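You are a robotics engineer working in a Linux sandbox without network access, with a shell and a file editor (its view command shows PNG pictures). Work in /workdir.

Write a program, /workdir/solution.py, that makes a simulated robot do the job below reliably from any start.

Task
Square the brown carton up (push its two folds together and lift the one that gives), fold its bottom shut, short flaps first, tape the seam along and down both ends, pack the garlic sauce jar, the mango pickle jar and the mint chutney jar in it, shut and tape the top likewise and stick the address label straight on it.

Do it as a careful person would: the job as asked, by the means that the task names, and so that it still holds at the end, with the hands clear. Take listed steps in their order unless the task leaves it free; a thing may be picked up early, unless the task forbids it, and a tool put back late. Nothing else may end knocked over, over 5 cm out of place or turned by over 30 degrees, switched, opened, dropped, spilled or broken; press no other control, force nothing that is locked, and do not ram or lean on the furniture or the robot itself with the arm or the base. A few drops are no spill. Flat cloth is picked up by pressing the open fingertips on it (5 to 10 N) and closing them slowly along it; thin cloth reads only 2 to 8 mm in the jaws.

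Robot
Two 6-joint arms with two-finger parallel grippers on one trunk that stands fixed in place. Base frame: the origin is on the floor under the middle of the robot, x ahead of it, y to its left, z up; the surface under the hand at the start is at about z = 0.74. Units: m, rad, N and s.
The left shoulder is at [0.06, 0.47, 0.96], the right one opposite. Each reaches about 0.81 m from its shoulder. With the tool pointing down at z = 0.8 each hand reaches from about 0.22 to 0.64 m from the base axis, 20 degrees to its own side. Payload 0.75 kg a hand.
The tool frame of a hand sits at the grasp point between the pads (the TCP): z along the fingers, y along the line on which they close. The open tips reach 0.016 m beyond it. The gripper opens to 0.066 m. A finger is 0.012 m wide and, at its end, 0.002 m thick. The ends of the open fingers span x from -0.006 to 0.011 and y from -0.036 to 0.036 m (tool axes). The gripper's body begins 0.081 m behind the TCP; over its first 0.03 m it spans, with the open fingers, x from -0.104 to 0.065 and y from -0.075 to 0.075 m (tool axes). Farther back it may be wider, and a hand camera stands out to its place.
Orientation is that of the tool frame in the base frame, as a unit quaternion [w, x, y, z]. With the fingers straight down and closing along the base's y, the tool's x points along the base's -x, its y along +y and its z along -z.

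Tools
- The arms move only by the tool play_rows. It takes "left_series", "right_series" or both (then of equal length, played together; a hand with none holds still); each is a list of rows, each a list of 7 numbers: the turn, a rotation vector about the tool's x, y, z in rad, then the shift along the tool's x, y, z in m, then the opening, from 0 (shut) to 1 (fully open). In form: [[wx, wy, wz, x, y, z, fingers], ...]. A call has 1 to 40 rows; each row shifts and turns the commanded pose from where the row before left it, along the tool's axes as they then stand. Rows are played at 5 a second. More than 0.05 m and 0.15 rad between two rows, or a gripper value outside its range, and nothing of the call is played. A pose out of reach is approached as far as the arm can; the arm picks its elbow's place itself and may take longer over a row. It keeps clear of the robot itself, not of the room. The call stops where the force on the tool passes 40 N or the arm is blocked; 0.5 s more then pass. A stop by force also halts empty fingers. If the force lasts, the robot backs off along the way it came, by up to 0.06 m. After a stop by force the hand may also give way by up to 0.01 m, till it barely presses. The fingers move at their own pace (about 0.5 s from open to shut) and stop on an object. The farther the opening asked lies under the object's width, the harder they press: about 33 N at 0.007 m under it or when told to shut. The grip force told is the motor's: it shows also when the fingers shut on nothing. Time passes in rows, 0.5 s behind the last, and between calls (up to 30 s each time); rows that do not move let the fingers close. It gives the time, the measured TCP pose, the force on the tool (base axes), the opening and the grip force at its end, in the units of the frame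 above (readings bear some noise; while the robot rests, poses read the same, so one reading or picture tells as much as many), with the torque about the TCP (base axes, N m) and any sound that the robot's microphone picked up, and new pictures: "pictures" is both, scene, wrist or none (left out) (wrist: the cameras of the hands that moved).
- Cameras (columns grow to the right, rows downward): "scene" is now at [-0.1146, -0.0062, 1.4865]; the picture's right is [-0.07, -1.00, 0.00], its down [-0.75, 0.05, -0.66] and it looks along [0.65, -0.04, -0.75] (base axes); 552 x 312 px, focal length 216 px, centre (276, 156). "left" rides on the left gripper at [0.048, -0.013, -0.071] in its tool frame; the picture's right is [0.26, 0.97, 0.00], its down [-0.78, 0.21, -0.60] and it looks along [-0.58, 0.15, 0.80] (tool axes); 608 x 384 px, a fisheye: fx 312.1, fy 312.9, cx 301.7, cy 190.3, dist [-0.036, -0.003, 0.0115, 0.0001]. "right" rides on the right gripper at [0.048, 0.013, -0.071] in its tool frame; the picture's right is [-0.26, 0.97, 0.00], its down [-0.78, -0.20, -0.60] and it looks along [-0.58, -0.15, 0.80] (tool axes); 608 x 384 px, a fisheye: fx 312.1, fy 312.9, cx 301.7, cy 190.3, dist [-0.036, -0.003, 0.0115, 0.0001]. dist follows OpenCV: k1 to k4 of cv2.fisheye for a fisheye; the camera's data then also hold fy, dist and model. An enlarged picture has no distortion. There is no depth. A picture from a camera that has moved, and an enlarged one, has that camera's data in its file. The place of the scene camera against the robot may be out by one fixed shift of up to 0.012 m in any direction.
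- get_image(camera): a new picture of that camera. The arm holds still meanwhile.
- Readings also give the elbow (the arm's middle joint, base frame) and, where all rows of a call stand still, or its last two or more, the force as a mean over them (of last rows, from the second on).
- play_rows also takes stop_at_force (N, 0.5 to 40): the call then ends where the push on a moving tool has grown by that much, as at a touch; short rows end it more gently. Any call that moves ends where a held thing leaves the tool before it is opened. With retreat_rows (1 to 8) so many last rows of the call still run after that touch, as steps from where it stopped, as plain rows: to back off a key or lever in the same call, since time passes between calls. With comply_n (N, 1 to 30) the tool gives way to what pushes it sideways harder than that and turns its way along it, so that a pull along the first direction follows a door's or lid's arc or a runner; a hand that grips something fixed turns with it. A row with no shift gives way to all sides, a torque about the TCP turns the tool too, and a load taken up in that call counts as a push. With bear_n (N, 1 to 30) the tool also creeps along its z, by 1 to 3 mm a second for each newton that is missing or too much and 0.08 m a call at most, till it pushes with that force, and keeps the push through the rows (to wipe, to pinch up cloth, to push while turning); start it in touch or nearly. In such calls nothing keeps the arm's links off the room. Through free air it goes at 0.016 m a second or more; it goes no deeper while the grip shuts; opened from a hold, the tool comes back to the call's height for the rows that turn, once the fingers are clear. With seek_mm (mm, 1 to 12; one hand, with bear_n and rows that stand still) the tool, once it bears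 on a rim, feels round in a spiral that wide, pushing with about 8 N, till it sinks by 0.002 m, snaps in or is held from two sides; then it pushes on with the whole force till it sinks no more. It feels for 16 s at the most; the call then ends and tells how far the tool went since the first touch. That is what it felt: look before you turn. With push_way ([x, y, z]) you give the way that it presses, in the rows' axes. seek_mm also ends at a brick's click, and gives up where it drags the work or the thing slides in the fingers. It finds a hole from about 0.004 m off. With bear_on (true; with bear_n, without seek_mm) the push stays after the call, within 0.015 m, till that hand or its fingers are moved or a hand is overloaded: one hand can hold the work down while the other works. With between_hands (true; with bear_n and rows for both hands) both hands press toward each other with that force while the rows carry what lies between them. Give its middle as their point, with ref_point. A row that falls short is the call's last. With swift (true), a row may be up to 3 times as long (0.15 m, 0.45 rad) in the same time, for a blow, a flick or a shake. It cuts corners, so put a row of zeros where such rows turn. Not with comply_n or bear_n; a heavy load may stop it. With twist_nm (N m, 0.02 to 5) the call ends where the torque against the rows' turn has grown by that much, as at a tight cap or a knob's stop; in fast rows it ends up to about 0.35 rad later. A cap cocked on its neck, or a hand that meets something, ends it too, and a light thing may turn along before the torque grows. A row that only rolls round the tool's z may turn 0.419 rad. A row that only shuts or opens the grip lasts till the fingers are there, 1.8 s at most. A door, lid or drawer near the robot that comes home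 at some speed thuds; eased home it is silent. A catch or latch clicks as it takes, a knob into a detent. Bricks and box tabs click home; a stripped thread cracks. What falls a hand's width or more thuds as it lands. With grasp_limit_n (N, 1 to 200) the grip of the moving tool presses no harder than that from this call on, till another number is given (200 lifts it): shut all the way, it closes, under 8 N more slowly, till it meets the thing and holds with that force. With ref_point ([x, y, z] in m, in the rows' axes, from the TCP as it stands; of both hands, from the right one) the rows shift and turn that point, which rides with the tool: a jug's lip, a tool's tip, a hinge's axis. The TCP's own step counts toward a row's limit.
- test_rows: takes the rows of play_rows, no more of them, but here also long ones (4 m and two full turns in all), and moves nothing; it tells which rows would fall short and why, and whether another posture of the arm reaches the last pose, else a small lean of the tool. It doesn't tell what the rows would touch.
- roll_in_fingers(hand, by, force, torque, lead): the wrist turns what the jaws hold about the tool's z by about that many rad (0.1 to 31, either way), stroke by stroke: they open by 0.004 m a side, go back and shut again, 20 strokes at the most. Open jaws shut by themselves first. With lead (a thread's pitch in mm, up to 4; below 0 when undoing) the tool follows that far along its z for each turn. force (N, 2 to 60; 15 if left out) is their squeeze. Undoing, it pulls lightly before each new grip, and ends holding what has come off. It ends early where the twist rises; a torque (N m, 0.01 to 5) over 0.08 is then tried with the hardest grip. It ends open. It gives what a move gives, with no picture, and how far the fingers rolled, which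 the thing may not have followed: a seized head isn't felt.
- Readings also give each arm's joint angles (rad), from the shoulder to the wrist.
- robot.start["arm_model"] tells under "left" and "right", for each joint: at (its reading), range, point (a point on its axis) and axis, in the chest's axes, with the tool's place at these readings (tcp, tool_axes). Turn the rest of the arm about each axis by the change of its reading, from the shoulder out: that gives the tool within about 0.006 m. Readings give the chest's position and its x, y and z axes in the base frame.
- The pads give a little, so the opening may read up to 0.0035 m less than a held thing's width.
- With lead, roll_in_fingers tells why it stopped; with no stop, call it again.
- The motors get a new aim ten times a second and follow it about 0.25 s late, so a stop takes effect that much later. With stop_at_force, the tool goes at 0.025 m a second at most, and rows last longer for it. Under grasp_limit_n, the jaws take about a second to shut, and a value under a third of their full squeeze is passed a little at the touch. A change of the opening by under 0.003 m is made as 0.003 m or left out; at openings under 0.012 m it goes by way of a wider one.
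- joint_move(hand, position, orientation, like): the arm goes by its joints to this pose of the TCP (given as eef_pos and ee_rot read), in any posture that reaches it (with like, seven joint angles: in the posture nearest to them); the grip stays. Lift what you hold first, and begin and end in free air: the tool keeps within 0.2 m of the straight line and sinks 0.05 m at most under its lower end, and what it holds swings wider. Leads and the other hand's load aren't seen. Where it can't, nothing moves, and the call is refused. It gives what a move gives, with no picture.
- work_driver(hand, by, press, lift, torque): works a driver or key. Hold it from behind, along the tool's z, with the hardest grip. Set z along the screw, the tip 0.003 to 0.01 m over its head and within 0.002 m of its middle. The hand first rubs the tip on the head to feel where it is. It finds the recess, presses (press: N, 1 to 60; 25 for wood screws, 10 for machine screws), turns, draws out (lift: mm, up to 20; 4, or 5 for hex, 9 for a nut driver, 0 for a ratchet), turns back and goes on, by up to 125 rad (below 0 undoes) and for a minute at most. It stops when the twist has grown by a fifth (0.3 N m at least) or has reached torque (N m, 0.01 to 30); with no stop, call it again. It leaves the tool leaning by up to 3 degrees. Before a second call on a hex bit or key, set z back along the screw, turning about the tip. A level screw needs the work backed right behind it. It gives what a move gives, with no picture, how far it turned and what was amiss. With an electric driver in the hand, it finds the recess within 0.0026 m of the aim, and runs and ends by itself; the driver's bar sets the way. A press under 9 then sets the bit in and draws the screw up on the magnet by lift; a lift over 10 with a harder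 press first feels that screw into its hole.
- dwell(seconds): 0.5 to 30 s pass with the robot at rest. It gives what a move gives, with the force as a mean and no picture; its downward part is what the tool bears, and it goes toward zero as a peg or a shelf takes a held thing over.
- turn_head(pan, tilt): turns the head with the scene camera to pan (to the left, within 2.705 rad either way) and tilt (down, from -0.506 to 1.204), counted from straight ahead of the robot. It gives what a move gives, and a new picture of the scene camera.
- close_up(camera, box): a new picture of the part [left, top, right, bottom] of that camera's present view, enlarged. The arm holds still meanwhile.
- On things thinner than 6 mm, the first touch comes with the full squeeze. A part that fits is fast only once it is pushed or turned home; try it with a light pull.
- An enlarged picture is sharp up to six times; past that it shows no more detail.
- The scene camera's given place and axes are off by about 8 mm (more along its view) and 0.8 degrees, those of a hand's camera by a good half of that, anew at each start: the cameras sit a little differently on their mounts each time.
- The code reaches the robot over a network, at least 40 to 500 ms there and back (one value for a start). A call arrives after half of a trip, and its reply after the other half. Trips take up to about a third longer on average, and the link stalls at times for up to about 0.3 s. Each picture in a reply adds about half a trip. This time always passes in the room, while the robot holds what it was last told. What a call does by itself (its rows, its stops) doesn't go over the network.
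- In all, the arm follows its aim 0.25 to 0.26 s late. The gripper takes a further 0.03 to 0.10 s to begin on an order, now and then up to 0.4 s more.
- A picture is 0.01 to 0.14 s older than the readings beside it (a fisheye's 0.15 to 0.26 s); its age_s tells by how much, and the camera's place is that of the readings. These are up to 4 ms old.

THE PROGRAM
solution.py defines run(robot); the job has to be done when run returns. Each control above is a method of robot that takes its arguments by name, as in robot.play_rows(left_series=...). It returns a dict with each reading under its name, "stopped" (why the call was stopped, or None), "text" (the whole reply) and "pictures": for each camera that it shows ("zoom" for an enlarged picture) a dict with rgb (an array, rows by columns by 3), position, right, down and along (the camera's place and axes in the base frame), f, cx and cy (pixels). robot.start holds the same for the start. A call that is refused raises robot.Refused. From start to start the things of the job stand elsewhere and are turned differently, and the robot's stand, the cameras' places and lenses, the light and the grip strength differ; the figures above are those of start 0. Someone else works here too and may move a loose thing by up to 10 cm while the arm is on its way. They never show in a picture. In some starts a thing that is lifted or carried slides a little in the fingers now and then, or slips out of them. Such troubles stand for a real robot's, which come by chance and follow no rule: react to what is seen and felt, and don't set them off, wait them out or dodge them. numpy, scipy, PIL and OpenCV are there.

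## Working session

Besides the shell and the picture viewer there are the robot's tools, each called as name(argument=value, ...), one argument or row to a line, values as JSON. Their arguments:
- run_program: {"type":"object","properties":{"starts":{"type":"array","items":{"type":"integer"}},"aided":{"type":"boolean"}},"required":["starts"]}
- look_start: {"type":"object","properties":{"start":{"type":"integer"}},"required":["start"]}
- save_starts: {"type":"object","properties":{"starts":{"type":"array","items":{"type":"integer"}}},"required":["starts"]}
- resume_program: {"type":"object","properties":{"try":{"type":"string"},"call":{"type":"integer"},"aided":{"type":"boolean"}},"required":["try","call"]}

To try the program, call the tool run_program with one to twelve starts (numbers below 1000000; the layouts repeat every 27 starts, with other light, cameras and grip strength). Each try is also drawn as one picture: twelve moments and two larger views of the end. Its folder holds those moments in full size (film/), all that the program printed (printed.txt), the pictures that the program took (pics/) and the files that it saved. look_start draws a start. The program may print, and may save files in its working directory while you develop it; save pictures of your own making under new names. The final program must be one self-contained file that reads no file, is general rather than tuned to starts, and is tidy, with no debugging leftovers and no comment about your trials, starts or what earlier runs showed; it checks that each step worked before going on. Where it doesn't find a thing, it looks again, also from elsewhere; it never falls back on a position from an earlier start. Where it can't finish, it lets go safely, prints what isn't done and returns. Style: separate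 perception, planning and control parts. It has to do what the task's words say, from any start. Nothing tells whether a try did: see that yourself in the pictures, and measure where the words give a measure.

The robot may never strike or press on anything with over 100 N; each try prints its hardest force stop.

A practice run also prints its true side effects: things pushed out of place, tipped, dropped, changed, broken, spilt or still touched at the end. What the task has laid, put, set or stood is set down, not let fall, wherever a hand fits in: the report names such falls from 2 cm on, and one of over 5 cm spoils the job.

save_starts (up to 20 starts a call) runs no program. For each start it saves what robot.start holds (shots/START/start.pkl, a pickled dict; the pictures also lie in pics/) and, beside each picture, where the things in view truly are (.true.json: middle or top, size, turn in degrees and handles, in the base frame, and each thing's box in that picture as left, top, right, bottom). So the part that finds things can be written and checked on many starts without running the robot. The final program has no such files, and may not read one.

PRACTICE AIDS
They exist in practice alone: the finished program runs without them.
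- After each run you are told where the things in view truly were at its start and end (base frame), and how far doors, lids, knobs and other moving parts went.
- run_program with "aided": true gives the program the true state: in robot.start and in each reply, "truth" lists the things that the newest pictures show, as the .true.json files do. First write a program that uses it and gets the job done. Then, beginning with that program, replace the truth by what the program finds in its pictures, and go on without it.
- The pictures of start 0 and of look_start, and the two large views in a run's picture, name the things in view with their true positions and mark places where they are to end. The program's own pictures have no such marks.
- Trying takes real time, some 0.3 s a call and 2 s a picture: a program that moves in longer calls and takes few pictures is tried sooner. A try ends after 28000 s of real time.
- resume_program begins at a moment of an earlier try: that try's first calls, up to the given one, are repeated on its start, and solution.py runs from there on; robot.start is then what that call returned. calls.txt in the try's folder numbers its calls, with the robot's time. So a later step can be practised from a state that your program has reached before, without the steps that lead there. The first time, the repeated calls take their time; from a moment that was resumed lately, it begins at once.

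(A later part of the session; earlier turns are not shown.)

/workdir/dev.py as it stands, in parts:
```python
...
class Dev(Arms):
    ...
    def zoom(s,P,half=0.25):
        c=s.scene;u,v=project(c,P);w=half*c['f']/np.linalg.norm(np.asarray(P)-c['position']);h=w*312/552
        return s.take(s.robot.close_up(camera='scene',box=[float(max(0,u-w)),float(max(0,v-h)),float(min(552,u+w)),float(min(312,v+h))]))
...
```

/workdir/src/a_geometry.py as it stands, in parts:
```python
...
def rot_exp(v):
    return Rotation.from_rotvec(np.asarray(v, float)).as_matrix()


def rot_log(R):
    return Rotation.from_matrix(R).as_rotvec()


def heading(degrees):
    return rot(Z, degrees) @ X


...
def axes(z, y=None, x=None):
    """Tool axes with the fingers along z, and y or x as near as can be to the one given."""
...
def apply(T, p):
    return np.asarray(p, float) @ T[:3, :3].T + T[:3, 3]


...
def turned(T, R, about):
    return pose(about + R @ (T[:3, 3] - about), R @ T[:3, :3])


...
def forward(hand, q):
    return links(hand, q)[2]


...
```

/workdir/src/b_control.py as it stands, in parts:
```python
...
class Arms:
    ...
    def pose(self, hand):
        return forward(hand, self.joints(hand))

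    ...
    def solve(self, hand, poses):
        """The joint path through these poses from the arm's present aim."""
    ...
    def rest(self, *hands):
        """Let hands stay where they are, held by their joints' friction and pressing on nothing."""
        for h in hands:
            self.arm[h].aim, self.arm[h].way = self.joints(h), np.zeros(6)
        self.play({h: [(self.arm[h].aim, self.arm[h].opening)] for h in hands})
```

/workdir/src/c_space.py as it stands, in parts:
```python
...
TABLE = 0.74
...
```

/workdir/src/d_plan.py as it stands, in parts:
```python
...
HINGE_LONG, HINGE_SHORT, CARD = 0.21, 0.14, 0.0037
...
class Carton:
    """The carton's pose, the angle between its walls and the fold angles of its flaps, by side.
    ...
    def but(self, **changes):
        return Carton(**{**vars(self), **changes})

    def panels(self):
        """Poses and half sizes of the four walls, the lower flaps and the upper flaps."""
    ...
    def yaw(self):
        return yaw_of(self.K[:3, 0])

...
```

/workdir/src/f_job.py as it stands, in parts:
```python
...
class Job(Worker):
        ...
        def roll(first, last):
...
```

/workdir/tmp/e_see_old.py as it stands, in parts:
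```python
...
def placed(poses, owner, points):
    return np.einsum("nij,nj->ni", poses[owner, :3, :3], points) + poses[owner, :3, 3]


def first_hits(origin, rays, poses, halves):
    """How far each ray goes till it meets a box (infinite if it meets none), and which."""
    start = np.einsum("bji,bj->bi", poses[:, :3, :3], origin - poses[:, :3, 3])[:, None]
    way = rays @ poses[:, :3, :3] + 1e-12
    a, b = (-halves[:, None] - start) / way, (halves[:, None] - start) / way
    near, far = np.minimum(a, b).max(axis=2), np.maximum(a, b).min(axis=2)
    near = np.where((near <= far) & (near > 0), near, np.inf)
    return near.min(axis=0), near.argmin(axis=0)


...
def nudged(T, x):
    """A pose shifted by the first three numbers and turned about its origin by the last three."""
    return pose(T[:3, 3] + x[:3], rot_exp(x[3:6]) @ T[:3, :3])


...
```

View /workdir/tmp/m.png

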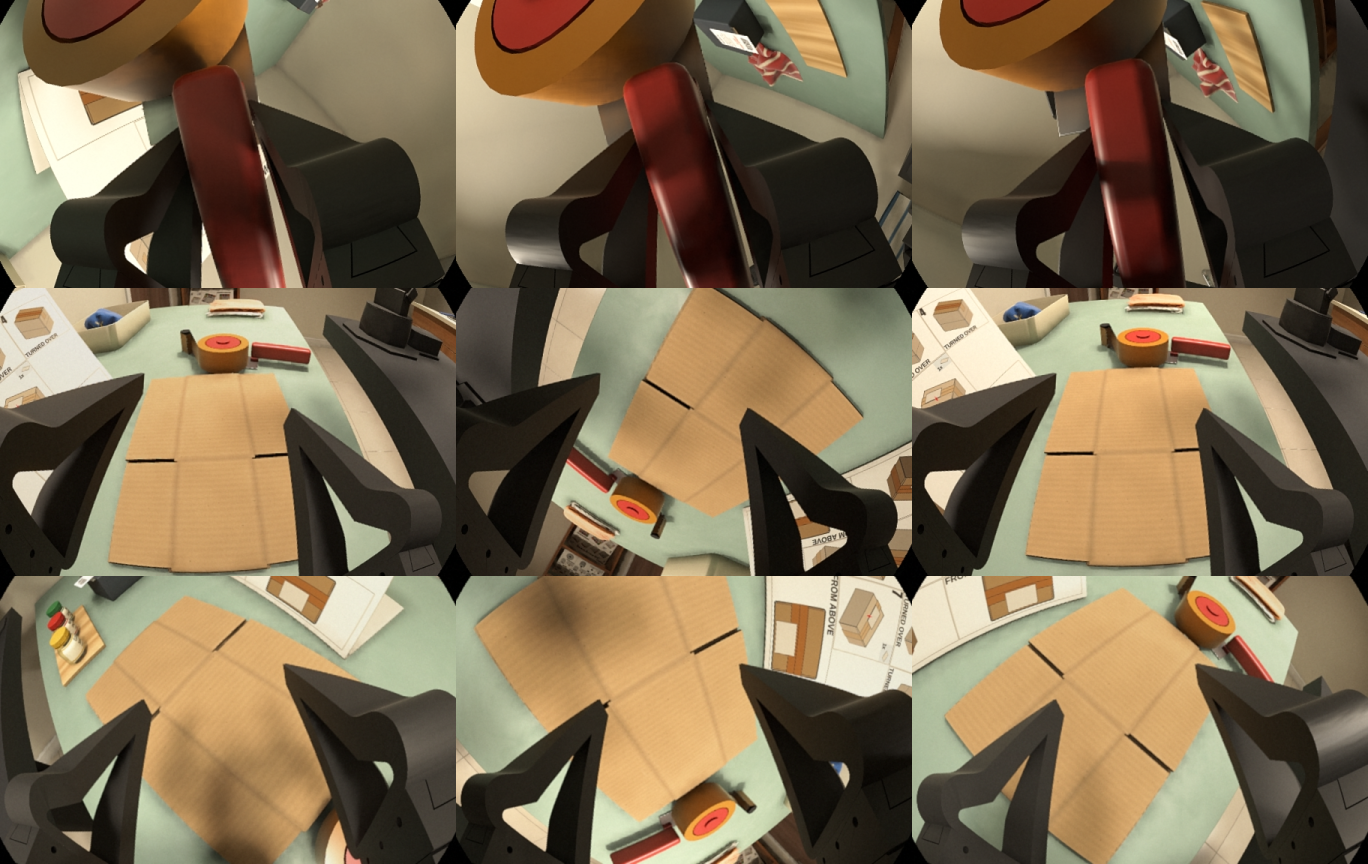

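```bash
cd /workdir && cat > src/e_see.py <<'E'
from d_plan import *

# ======================================================================
# Perception: pictures
# ======================================================================

# Tints: the logarithms of red over green and of green over blue, less those of the table.
GREEN_TABLE, WHITE, BROWN, ORANGE, RED = (0.0, 0.0), (0.15, -0.06), (0.34, 0.26), (0.52, 0.8), (1.14, 0.05)
LIDS = {"garlic sauce jar": (0.37, 0.96), "mango pickle jar": (1.39, 0.11), "mint chutney jar": (-0.51, 0.43)}


def camera_pose(picture):
    R = np.column_stack([picture["right"], picture["down"], picture["along"]])
    return pose(picture["position"], Rotation.from_matrix(R).as_matrix())


def log_colours(picture):
    return np.log(cv2.GaussianBlur(np.asarray(picture["rgb"], np.float32), (0, 0), 0.7) + 6)


def table_tint(pictures):
    """The table's colour for one camera: the greenest of what fills much of these pictures."""
    log = np.vstack([log_colours(picture)[::3, ::3].reshape(-1, 3) for picture in pictures])
    ratios = log[:, :2] - log[:, 1:]
    lit = ratios[(log[:, 1] > 4.2) & (ratios[:, 1] > -0.05)]
    tint = np.median(lit[lit[:, 0] <= np.percentile(lit[:, 0], 12)], axis=0)
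    return np.median(lit[np.abs(lit - tint).sum(axis=1) < 0.08], axis=0)


class View:
    """A picture, the pose of the camera that took it, and the tints in it."""

    def __init__(self, picture, T, table):
        self.rgb, self.T = np.asarray(picture["rgb"]), T
        self.f = np.array([picture["f"], picture.get("fy") or picture["f"]])
        self.centre = np.array([picture["cx"], picture["cy"]]) - 0.5
        self.dist = picture["dist"] if picture.get("model") == "fisheye" else None
        log = log_colours(picture)
        self.light = log[..., 1]
        self.tint = (log[..., :2] - log[..., 1:] - table).astype(np.float32)
        self.dark = (log.max(axis=2) < 4.0).astype(np.float32)
        self.brown = np.clip((self.tint.sum(axis=2) - 0.03) / 0.49, 0, 1)

    def like(self, tint, within):
        """1 where the picture has this tint, falling through a half at this distance from it."""
        return np.clip(1.5 - np.linalg.norm(self.tint - np.float32(tint), axis=2) / within, 0, 1)

    def red(self):
        return np.clip((self.tint[..., 0] - self.tint[..., 1] - 0.2) / 0.6, 0, 1)

    def white(self):
        """1 where the picture is as bright as the paper in it, and has no colour."""
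        plain = self.like(WHITE, 0.25)
        level = np.percentile(self.light * (plain > 0.5), 99.5)
        return np.exp(np.minimum(self.light - level, 0)) * plain

    def _bend(self, t):
        k, s = self.dist, t * t
        return 1 + s * (k[0] + s * (k[1] + s * (k[2] + s * k[3])))

    def project(self, points, T=None):
        T = self.T if T is None else T
        p = (np.asarray(points, float) - T[:3, 3]) @ T[:3, :3]
        if self.dist is None:
            return self.centre + self.f * p[..., :2] / np.maximum(p[..., 2:], 1e-3)
        r = np.linalg.norm(p[..., :2], axis=-1, keepdims=True) + 1e-12
        t = np.arctan2(r, p[..., 2:])
        return self.centre + self.f * p[..., :2] * t * self._bend(np.minimum(t, 1.5)) / r

    def rays(self, pixels):
        v = (np.asarray(pixels, float) - self.centre) / self.f
        z = np.ones_like(v[..., :1])
        if self.dist is not None:
            t = d = np.linalg.norm(v, axis=-1, keepdims=True) + 1e-12
            for _ in range(6):
                t = d / self._bend(t)
            v, z = v / d * np.sin(t), np.cos(t)
        return np.concatenate([v, z], -1) @ self.T[:3, :3].T

    def on_level(self, pixels, height):
        v = self.rays(pixels)
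        return self.T[:3, 3] + v * (height - self.T[2, 3]) / np.minimum(v[..., 2:], -1e-3)

    def inside(self, pixels, margin=2):
        return ((pixels >= margin) & (pixels < np.array(self.rgb.shape[1::-1]) - 1 - margin)).all(axis=-1)

    def sample(self, image, pixels):
        grid = pixels.reshape(-1, pixels.shape[-2], 2).astype(np.float32)
        values = cv2.remap(image.astype(np.float32), grid[..., 0], grid[..., 1], cv2.INTER_LINEAR, borderMode=cv2.BORDER_CONSTANT)
        return values.reshape(pixels.shape[:-1])

    def scale(self, point):
        """Pixels to the metre at a point."""
        return self.f[0] / np.linalg.norm(point - self.T[:3, 3])


# ======================================================================
# Perception: fitting shapes to pictures
# ======================================================================

CORNERS = np.array(list(itertools.product((-1, 1), repeat=3)), float)


def placed(poses, owner, points):
    return np.einsum("nij,nj->ni", poses[owner, :3, :3], points) + poses[owner, :3, 3]


def first_hit(origin, rays, poses, halves):
    """How far each ray goes till it meets a box; infinite if it meets none."""
    start = np.einsum("bji,bj->bi", poses[:, :3, :3], origin - poses[:, :3, 3])[:, None]
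    way = rays @ poses[:, :3, :3] + 1e-12
    a, b = (-halves[:, None] - start) / way, (halves[:, None] - start) / way
    near, far = np.minimum(a, b).max(axis=2), np.maximum(a, b).min(axis=2)
    return np.where((near <= far) & (near > 0), near, np.inf).min(axis=0)


class Boxes:
    """A shape made of boxes, each with a pose of its own, and points along their edges."""

    def __init__(self, halves, step=0.007):
        owner, points, ways = [], [], []
        for i, half in enumerate(halves):
            for axis, s, t in itertools.product(range(3), (-1, 1), (-1, 1)):
                n = int(2 * half[axis] / step) * int(half[axis] > 0.005)
                p = np.tile(half * np.roll([0, s, t], axis), (n, 1))
                p[:, axis] = half[axis] * (2 * (np.arange(n) + 0.5) / max(n, 1) - 1)
                owner += [i] * n
                points.append(p)
                ways.append(np.tile(np.eye(3)[axis], (n, 1)))
        self.halves, self.owner, self.points, self.ways = halves, np.array(owner), np.vstack(points), np.vstack(ways)

    def edges(self, view, poses, which=slice(None)):
        """The edge points in the room and in the picture, and the edges' normals there."""
        world = placed(poses, self.owner[which], self.points[which])
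        pixels = view.project(world)
        tangent = view.project(placed(poses, self.owner[which], self.points[which] + 0.001 * self.ways[which])) - pixels
        return world, pixels, tangent[:, ::-1] * [1, -1] / (np.linalg.norm(tangent, axis=1, keepdims=True) + 1e-9)

    def outline(self, view, poses):
        """The points on the outline, by box and in its axes, and the picture's outward normals there."""
        _, pixels, normal = self.edges(view, poses)

        def solid(k, which):
            return np.isfinite(first_hit(view.T[:3, 3], view.rays(pixels[which] + k * normal[which]), poses, self.halves))

        keep = np.flatnonzero(view.inside(pixels))
        behind = solid(-0.3, keep)
        on_outline = behind != solid(0.3, keep)
        keep, behind = keep[on_outline], behind[on_outline]
        normal[keep] *= np.where(behind, 1, -1)[:, None]
        keep = keep[solid(-4, keep) & ~solid(4, keep)]
        return self.owner[keep], self.points[keep], normal[keep]


class Hull:
    """A convex shape, given by its corners."""

    def __init__(self, corners):
        self.corners = np.asarray(corners, float)

    def outline(self, view, poses):
        eye = np.linalg.inv(poses[0]) @ view.T
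        rays = self.corners - eye[:3, 3]
        rays /= np.linalg.norm(rays, axis=1, keepdims=True)
        flat = rays @ axes(rays.mean(axis=0), x=eye[:3, 0])
        a = self.corners[cv2.convexHull(np.float32(1000 * flat[:, :2] / np.maximum(flat[:, 2:], 0.02)), returnPoints=False)[:, 0]]
        ways = np.roll(a, -1, axis=0) - a
        counts = (np.linalg.norm(ways, axis=1) / 0.003).astype(int) + 1
        side = np.repeat(np.arange(len(a)), counts)
        points = a[side] + ways[side] * np.concatenate([(np.arange(n) + 0.5) / n for n in counts])[:, None]
        pixels = view.project(apply(poses[0], points))
        tangent = view.project(apply(poses[0], points + 0.01 * ways[side])) - pixels
        keep = view.inside(pixels)
        normal = tangent[:, ::-1] * [1, -1] / (np.linalg.norm(tangent, axis=1, keepdims=True) + 1e-9)
        return np.zeros(keep.sum(), int), points[keep], normal[keep]


def brick(middle, size):
    return CORNERS * np.asarray(size) / 2 + middle


def drum(middle, radius, low, high):
    t = np.linspace(0, 2 * np.pi, 32, endpoint=False)
    return np.vstack([np.column_stack([middle[0] + radius * np.cos(t), middle[1] + radius * np.sin(t), np.full(32, z)]) for z in (low, high)])


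class Sight:
    """A shape in a view, the mask that shows it there, and the places where its outline has been found."""

    def __init__(self, view, shape, mask, dark_hides=True):
        self.view, self.shape, self.mask, self.dark_hides = view, shape, mask, dark_hides
        self.hidden = self.sought = 0

    def match(self, poses, reach):
        view = self.view
        owner, points, normal = self.shape.outline(view, poses)
        self.sought, self.hidden, self.found = len(owner), 0, (owner, points, normal, np.zeros(0))
        if not self.sought:
            return
        pixels, steps = view.project(placed(poses, owner, points)), np.arange(-reach - 4, reach + 5)
        line = pixels[:, None] + steps[:, None] * normal[:, None]
        mask, seen = view.sample(self.mask, line), view.inside(line)
        fall = mask[:, 2:-6] + mask[:, 3:-5] - mask[:, 5:-3] - mask[:, 6:-2]
        good = (mask[:, :-8] > 0.7) & (mask[:, 8:] < 0.5) & seen[:, :-8] & seen[:, 8:]
        if self.dark_hides:
            light = view.sample(view.light, line)
            good &= (light[:, 8:] > light[:, :-8] - 0.6) & (light[:, 8:] > 3.9)
        score = fall * good * (1 - 0.5 * np.abs(steps[4:-4]) / reach)
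        best, row = np.clip(score.argmax(axis=1), 1, 2 * reach - 1), np.arange(self.sought)
        before, peak, after = (fall[row, best + k] for k in (-1, 0, 1))
        offset = best - reach + np.clip((after - before) / (2 * np.maximum(2 * peak - before - after, 1e-3)), -1, 1)
        found = score[row, best] > 0.3
        self.found = owner[found], points[found], normal[found], ((pixels * normal).sum(axis=1) + offset)[found]

    def errors(self, poses, camera):
        owner, points, normal, goal = self.found
        return (self.view.project(placed(poses, owner, points), camera) * normal).sum(axis=1) - goal


def gauss_newton(misfit, x, rounds=3):
    """Lessen misfit(x), errors in standard deviations with outliers among them, and x itself. Also gives the normal matrix."""
    for _ in range(rounds):
        errors = misfit(x)
        slopes = np.column_stack([(misfit(x + d) - errors) / 1e-3 for d in np.eye(len(x)) * 1e-3])
        weighted = slopes.T / (1 + (errors / 2) ** 2)
        normal = weighted @ slopes + np.eye(len(x))
        x = x - np.linalg.solve(normal, weighted @ errors + x)
    return x, normal


class Fit:
    """Finds the numbers x, each about 0 +- 1, with which build(x), the shapes' poses and the camera's, match the sights best."""

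    def __init__(self, sights, build, count, reaches):
        def misfit(x, spread=1.0):
            poses, camera = build(x)
            return np.concatenate([sight.errors(poses, camera) for sight in sights]) / spread

        self.x = np.zeros(count)
        for reach in reaches:
            poses, sights[0].view.T = build(self.x)
            for sight in sights:
                sight.match(poses, int(reach))
            self.x, self.normal = gauss_newton(lambda x: misfit(x, max(reach / 4, 0.7)), self.x)
        self.poses, sights[0].view.T = build(self.x)
        self.errors = misfit(self.x)
        self.matched = int((np.abs(self.errors) < 2).sum())
        self.share = self.matched / max(sum(sight.sought for sight in sights), 1)


def nudged(T, x):
    """A pose shifted by the first three numbers and turned about its origin by the last three."""
    return pose(T[:3, 3] + x[:3], rot_exp(x[3:6]) @ T[:3, :3])


def slid(T, x):
    """A pose shifted on its level by the first two numbers and turned about the vertical by the third."""
    return nudged(T, np.array([x[0], x[1], 0, 0, 0, x[2]]))


def narrowing(view, point, distance):
    """How far to seek an outline, in pixels and round by round, that may be this far off."""
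    return np.geomspace(max(view.scale(point) * distance, 4), 3.5, 5)


def fit_on_level(sights, T, off=0.012):
    """The pose of a thing that stands or lies within this distance of the pose T, and the fit."""
    view = sights[0].view
    fit = Fit(sights, lambda x: (slid(T, x * [0.02, 0.02, 0.2])[None], view.T), 3, narrowing(view, T[:3, 3], off))
    return fit.poses[0], fit


def silhouette(view, pieces, T, shrink=1.0):
    """A mask of convex pieces, given by their corners in the frame T."""
    image = np.zeros((np.array(view.rgb.shape[:2]) / shrink).astype(int), np.uint8)
    for corners in pieces:
        pixels = (view.project(apply(T, corners)) + 0.5) / shrink - 0.5
        cv2.fillConvexPoly(image, cv2.convexHull(np.int32(np.round(np.clip(pixels, -3000, 3000) * 8))), 1, shift=3)
    return image


def search(view, mask, pieces, T, turns, within=1.0):
    """Where on its level, within a distance of T and turned from it by one of these angles, a thing fills the mask best. Also how well."""
    shrink = max(view.scale(T[:3, 3]) / 250, 1.0)
    small = cv2.resize(mask, tuple((np.array(mask.shape[::-1]) / shrink).astype(int)), interpolation=cv2.INTER_AREA)
    origin = view.project(T[:3, 3])
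    grid = (np.dstack(np.meshgrid(np.arange(small.shape[1]), np.arange(small.shape[0]))) + 0.5) * shrink - 0.5
    places = view.on_level(grid, T[2, 3])
    far = np.linalg.norm(places - T[:3, 3], axis=2) > within
    best = (-np.inf, T)
    for turn in turns:
        U = turned(T, rot(Z, turn), T[:3, 3])
        inner = silhouette(view, pieces, U, shrink)
        rim = cv2.dilate(inner, np.ones((7, 7), np.uint8)) - inner
        if not inner.any() or not rim.any():
            continue
        kernel = np.float32(inner / inner.sum() - 0.7 * rim / rim.sum())
        anchor = np.clip(np.round((origin + 0.5) / shrink - 0.5), 0, np.array(small.shape[::-1]) - 1).astype(int)
        score = np.where(far, -1, cv2.filter2D(small, -1, kernel, anchor=tuple(anchor.tolist()), borderType=cv2.BORDER_CONSTANT))
        at = np.unravel_index(score.argmax(), score.shape)
        if score[at] > best[0]:
            best = (float(score[at]), pose(places[at], U[:3, :3]))
    return best[1], best[0]


def lying_flat(middle, yaw, square=2.0):
    """The carton as it lies on its front wall, with this angle between its walls."""
    height = TABLE + CARD + HINGE_SHORT / 2 * np.sin(np.radians(square))
    return Carton(pose([middle[0], middle[1], height], rot(Z, yaw) @ rot(X, -90)), square=square)


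def carton_pieces(carton):
    poses, halves = carton.but(K=np.eye(4)).panels()
    return [apply(T, CORNERS * half) for T, half in zip(poses, halves)]


# ======================================================================
# Perception: calibration
# ======================================================================

POSE_SPREAD = np.array([0.02, 0.02, 0.02, 0.05, 0.05, 0.05])
ARM_SPREAD = np.array([0.017, 0.017, 0.017, 0.05, 0.05, 0.05, 0.004, 0.004, 0.004, 0.006, 0.006, 0.006])
SCENE_SPREAD = np.array([0.009, 0.009, 0.009, 0.011, 0.011, 0.011])


def locate_camera(view, carton, off):
    """The camera's pose from the carton's outline, and the matrix that weighs errors in it; None if the outline is not found."""
    (poses, halves), T = carton.panels(), view.T
    fit = Fit([Sight(view, Boxes(halves), view.brown)], lambda x: (poses, nudged(T, x * POSE_SPREAD)), 6, np.geomspace(off, 3.5, 7))
    if fit.share < 0.4 or fit.matched < 40:
        return None
    doubt = np.linalg.inv(fit.normal) * np.outer(POSE_SPREAD, POSE_SPREAD) + np.diag([2e-4] * 3 + [5e-4] * 3) ** 2
    return view.T, np.linalg.cholesky(np.linalg.inv(doubt)).T


class Calibration:
    """The joints' zero errors, the cameras' true places and the flat carton's, from views of that carton."""

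    def __init__(self, mounts, scene, carton):
        self.given_mounts, self.given_scene, self.seen_carton = mounts, scene, carton
        self.looks, self.x = [], np.zeros(33)

    def zero(self, hand, x=None):
        return self._arm(hand, self.x if x is None else x)[:6]

    def mount(self, hand, x=None):
        errors = self._arm(hand, self.x if x is None else x)
        return self.given_mounts[hand] @ pose(errors[6:9], rot_exp(errors[9:]))

    @staticmethod
    def _arm(hand, x):
        return x[9:].reshape(2, 12)[HANDS.index(hand)] * ARM_SPREAD

    def camera(self, name, joints=None, x=None):
        x = self.x if x is None else x
        if name == "scene":
            return nudged(self.given_scene, x[3:9] * SCENE_SPREAD)
        return forward(name, joints + self.zero(name, x)) @ self.mount(name, x)

    def carton(self, x=None):
        return self.seen_carton.but(K=slid(self.seen_carton.K, (self.x if x is None else x)[:3] * 0.03))

    def add(self, name, joints, view):
        """Learn from one more view. False if the carton is not found in it."""
        known = sum(look[0] == name for look in self.looks) >= 3
        carton, view.T = self.carton(), self.camera(name, joints)
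        found = locate_camera(view, carton, 25 if known or name == "scene" else 50)
        if found:
            self.looks.append((name, joints, carton.K, *found))
            self.x = least_squares(self.misfit, self.x, method="lm").x
        return bool(found)

    def misses(self, x):
        back = np.linalg.inv(self.carton(x).K)
        for name, joints, K, T, weight in self.looks:
            U = K @ back @ self.camera(name, joints, x)
            yield weight @ np.r_[U[:3, 3] - T[:3, 3], rot_log(U[:3, :3] @ T[:3, :3].T)]

    def misfit(self, x):
        return np.concatenate([e / (1 + e @ e / 400) ** 0.25 for e in self.misses(x)] + [x])

    def drop_strays(self):
        """Forget the views that do not agree with the rest."""
        misses = [np.linalg.norm(e) for e in self.misses(self.x)]
        self.looks = [look for look, miss in zip(self.looks, misses) if miss < max(12, 4 * np.median(misses))]
        self.x = least_squares(self.misfit, self.x, method="lm").x
E
cat > tmp/c1.py <<'E'
import sys;sys.path.insert(0,'/workdir/src')
from e_see import *
import pickle,time
np.set_printoptions(precision=4,suppress=True,linewidth=170)
out={}
for n in map(int,sys.argv[1:]):
    t0=time.time();d=pickle.load(open(f'runs/081_start{n}/cal.pkl','rb'));t=d['truth']
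    tint=table_tint([d['over']]);o=View(d['over'],camera_pose(d['over']),tint)
    c=lying_flat([0.45,-0.1],-90);K=c.K;m=o.like(BROWN,0.2)
    K,s=search(o,m,carton_pieces(c),K,range(-60,61,10));K,s=search(o,m,carton_pieces(c),K,range(-10,11,4),0.06);c=c.but(K=K)
    v=View(d['carton'],camera_pose(d['carton']),tint);P,H=c.but(K=np.eye(4)).panels()
    f=Fit([Sight(v,Boxes(H),v.brown)],lambda x:(slid(K,x*[0.02,0.02,0.2])@P,v.T),3,narrowing(v,K[:3,3],0.025));c=c.but(K=slid(K,f.x*[0.02,0.02,0.2]))
    tc=t['brown carton'];TK=lying_flat(np.array(tc['centre'])+0.07*heading(tc['yaw']),tc['yaw']).K
    print(n,'coarse %.2f'%s,((c.K-TK)[:2,3]*1e3).round(),'%.1f'%(c.yaw()-tc['yaw']),'share %.2f'%f.share,end=' | ')
    M={h:np.linalg.inv(r[3])@camera_pose(r[2]) for r in d['data'] for h in [r[0]]}
    cal=Calibration(M,camera_pose(d['carton']),c)
    # the zoom looks along its own axis: correct in the room's axes
    cal.add('scene',None,v);tints={h:table_tint([r[2] for r in d['data'] if r[0]==h]) for h in HANDS}
    ok=[cal.add(h,q,View(p,np.eye(4),tints[h])) for h,q,p,_ in d['data']];n0=len(cal.looks);cal.drop_strays()
    print(sum(ok),n0-len(cal.looks),'miss',np.array([np.linalg.norm(e) for e in cal.misses(cal.x)]).round().astype(int),'carton',((cal.carton().K-TK)[:2,3]*1e3).round(1),'%.1f'%(cal.carton().yaw()-tc['yaw']),'t %.0f'%(time.time()-t0))
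    print('    L',np.degrees(cal.zero('left')).round(1),cal.x[15:21].round(1),'R',np.degrees(cal.zero('right')).round(1),cal.x[27:].round(1),'S',cal.x[3:9].round(1))
    out[n]=cal;pickle.dump(cal,open(f'tmp/cal{n}.pkl','wb'))
E
(python3 tmp/c1.py 102 103 104 105 106 > tmp/o1.txt & python3 tmp/c1.py 107 108 109 111 112 > tmp/o2.txt; wait); cat tmp/o1.txt tmp/o2.txt
```

```text
102 coarse 0.93 [17. -8.] -0.7 share 0.95 | 16 0 miss [0 3 3 2 4 2 3 3 3 4 2 2 4 6 4 2 3] carton [ 4.4 -0.9] -0.4 t 5
    L [ 1.8  0.4 -0.9 -3.9 -1.3  2.9] [ 0.3  0.3  0.7  0.4 -0.2 -0.3] R [ 0.2  0.2 -0.3 -0.9 -0.6  1. ] [-0.1  0.8 -0.3 -2.2 -0.1  0. ] S [-0.2  0.7  0.4 -0.2  1.1  0.3]
103 coarse 0.93 [-2.  0.] -1.4 share 1.00 | 16 0 miss [0 4 4 5 3 5 2 4 1 4 4 3 5 5 6 4 6] carton [-0.4  1.1] -0.6 t 5
    L [-0.4 -0.3  0.5  1.2 -0.4  0.4] [ 0.8  0.6 -0.5  0.6 -1.2 -1. ] R [-1.1 -0.3  0.1  3.4  0.4  0.6] [ 0.3 -0.2 -0.4 -1.2  0.3  0.3] S [-0.3  0.2 -0.6 -0.9 -0.4  0.9]
104 coarse 0.90 [-2.  9.] 0.4 share 0.40 | 16 0 miss [0 4 4 4 3 4 2 3 1 1 2 2 3 4 4 3 3] carton [-4.9 -3.4] -0.6 t 5
    L [-0.4 -0.2 -0.1  2.1  0.9 -1.2] [-0.3 -0.6  1.4  0.3  0.8  0.7] R [-0.  -0.1  0.4 -0.8  1.2  1.9] [-0.2 -0.1  1.4  0.9 -0.2  0. ] S [-1.4 -0.7  2.1  0.1 -0.1 -1.2]
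105 coarse 0.93 [10. -4.] -0.5 share 0.99 | 16 0 miss [0 6 3 3 3 3 2 5 4 4 4 3 5 4 6 5 5] carton [ 1.1 -5.2] -1.0 t 5
    L [ 0.1 -0.1  0.1  1.4 -2.1  1.7] [-0.9 -0.7  0.9  0.8 -0.9 -0.7] R [-0.8  0.5 -0.8  0.2  1.9 -3. ] [-0.6  0.4  0.7  0.8  0.4  0.2] S [-0.3  0.3  0.2  0.1  0.5 -0.8]
106 coarse 0.93 [-1.  1.] 0.3 share 0.88 | 16 0 miss [0 2 4 3 2 3 2 3 2 5 5 6 6 2 4 5 5] carton [1.6 4.7] 0.5 t 5
    L [ 0.5  0.1  0.1 -2.4  0.4  2.4] [ 0.6 -0.4  0.8  0.3  1.4  0.9] R [ 1.   0.2 -0.7 -0.5 -0.7  4. ] [-0.3 -0.5 -1.2 -1.9  0.9  0.9] S [-0.3  0.   1.1  0.3  0.1  0.4]
107 coarse 0.91 [-8.  6.] 0.8 share 0.88 | 16 0 miss [1 4 4 3 3 2 2 2 4 4 3 9 8 6 4 2 7] carton [0.6 0.3] -0.0 t 6
    L [ 0.1 -0.3  0.7 -0.4 -0.9  0.5] [-0.1 -0.7  1.  -1.4 -0.3 -0.2] R [-0.3 -0.8  1.   0.3 -0.9 -2.1] [-0.8  0.9  4.4 -0.2 -0.5 -0.4] S [ 0.6  1.1 -0.6 -0.9 -0.7 -1.4]
108 coarse 0.92 [-12.  -5.] 0.2 share 0.50 | 16 0 miss [0 3 3 4 3 4 2 4 4 5 3 1 5 3 4 4 2] carton [0.3 2.4] 0.5 t 5
    L [ 0.  -0.3  0.4 -0.4  0.1 -1.9] [ 0.1 -0.3  1.5 -0.3  0.9  0.8] R [-1.6 -0.5  0.6  4.7 -0.3 -1.4] [-0.1 -0.1 -0.4  0.2  0.6  0.3] S [-0.1  0.4  0.9  0.2 -0.6  0.5]
109 coarse 0.92 [-11. -12.] -0.7 share 0.65 | 16 0 miss [0 3 5 5 4 3 4 2 3 2 4 2 3 7 5 4 3] carton [-5.9 -0.3] -0.1 t 5
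    L [ 0.7  0.2 -0.  -2.   1.3  3.9] [-0.2  0.5  1.   0.1  0.5  0.2] R [ 0.6 -0.   0.1 -1.5  1.5 -1.5] [-1.  -0.8 -1.3 -0.9 -0.1 -0.1] S [-0.2  0.9  1.6  0.1  0.4  0.8]
111 coarse 0.94 [  7. -12.] -0.3 share 0.94 | 16 0 miss [0 3 2 2 2 1 5 2 3 3 5 4 4 2 7 5 3] carton [4.5 3.8] 0.9 t 5
    L [-0.8  0.1 -0.1  0.7  0.9 -1.9] [-0.3  0.  -1.4 -1.3 -0.3 -0.1] R [ 0.3 -0.1 -0.3  0.5 -1.1  3.2] [ 0.  -0.8  1.3  0.2  0.9  0.8] S [-0.8  0.6  1.  -0.1  0.4  1.8]
112 coarse 0.92 [-5. 18.] -0.5 share 0.75 | 16 0 miss [0 2 3 3 3 2 3 1 2 3 4 4 3 3 5 4 4] carton [-3.3  0.4] -0.4 t 5
    L [-0.2  0.1  0.   0.6  1.   2. ] [ 1.1 -0.6 -0.8 -0.6  0.6  0.2] R [-0.6 -0.3  0.5  1.4  0.5 -1.1] [ 1.3 -0.4 -1.6  0.1  0.6  0.3] S [ 1.5 -1.5 -0.4 -0.5  0.8 -0.1]
```

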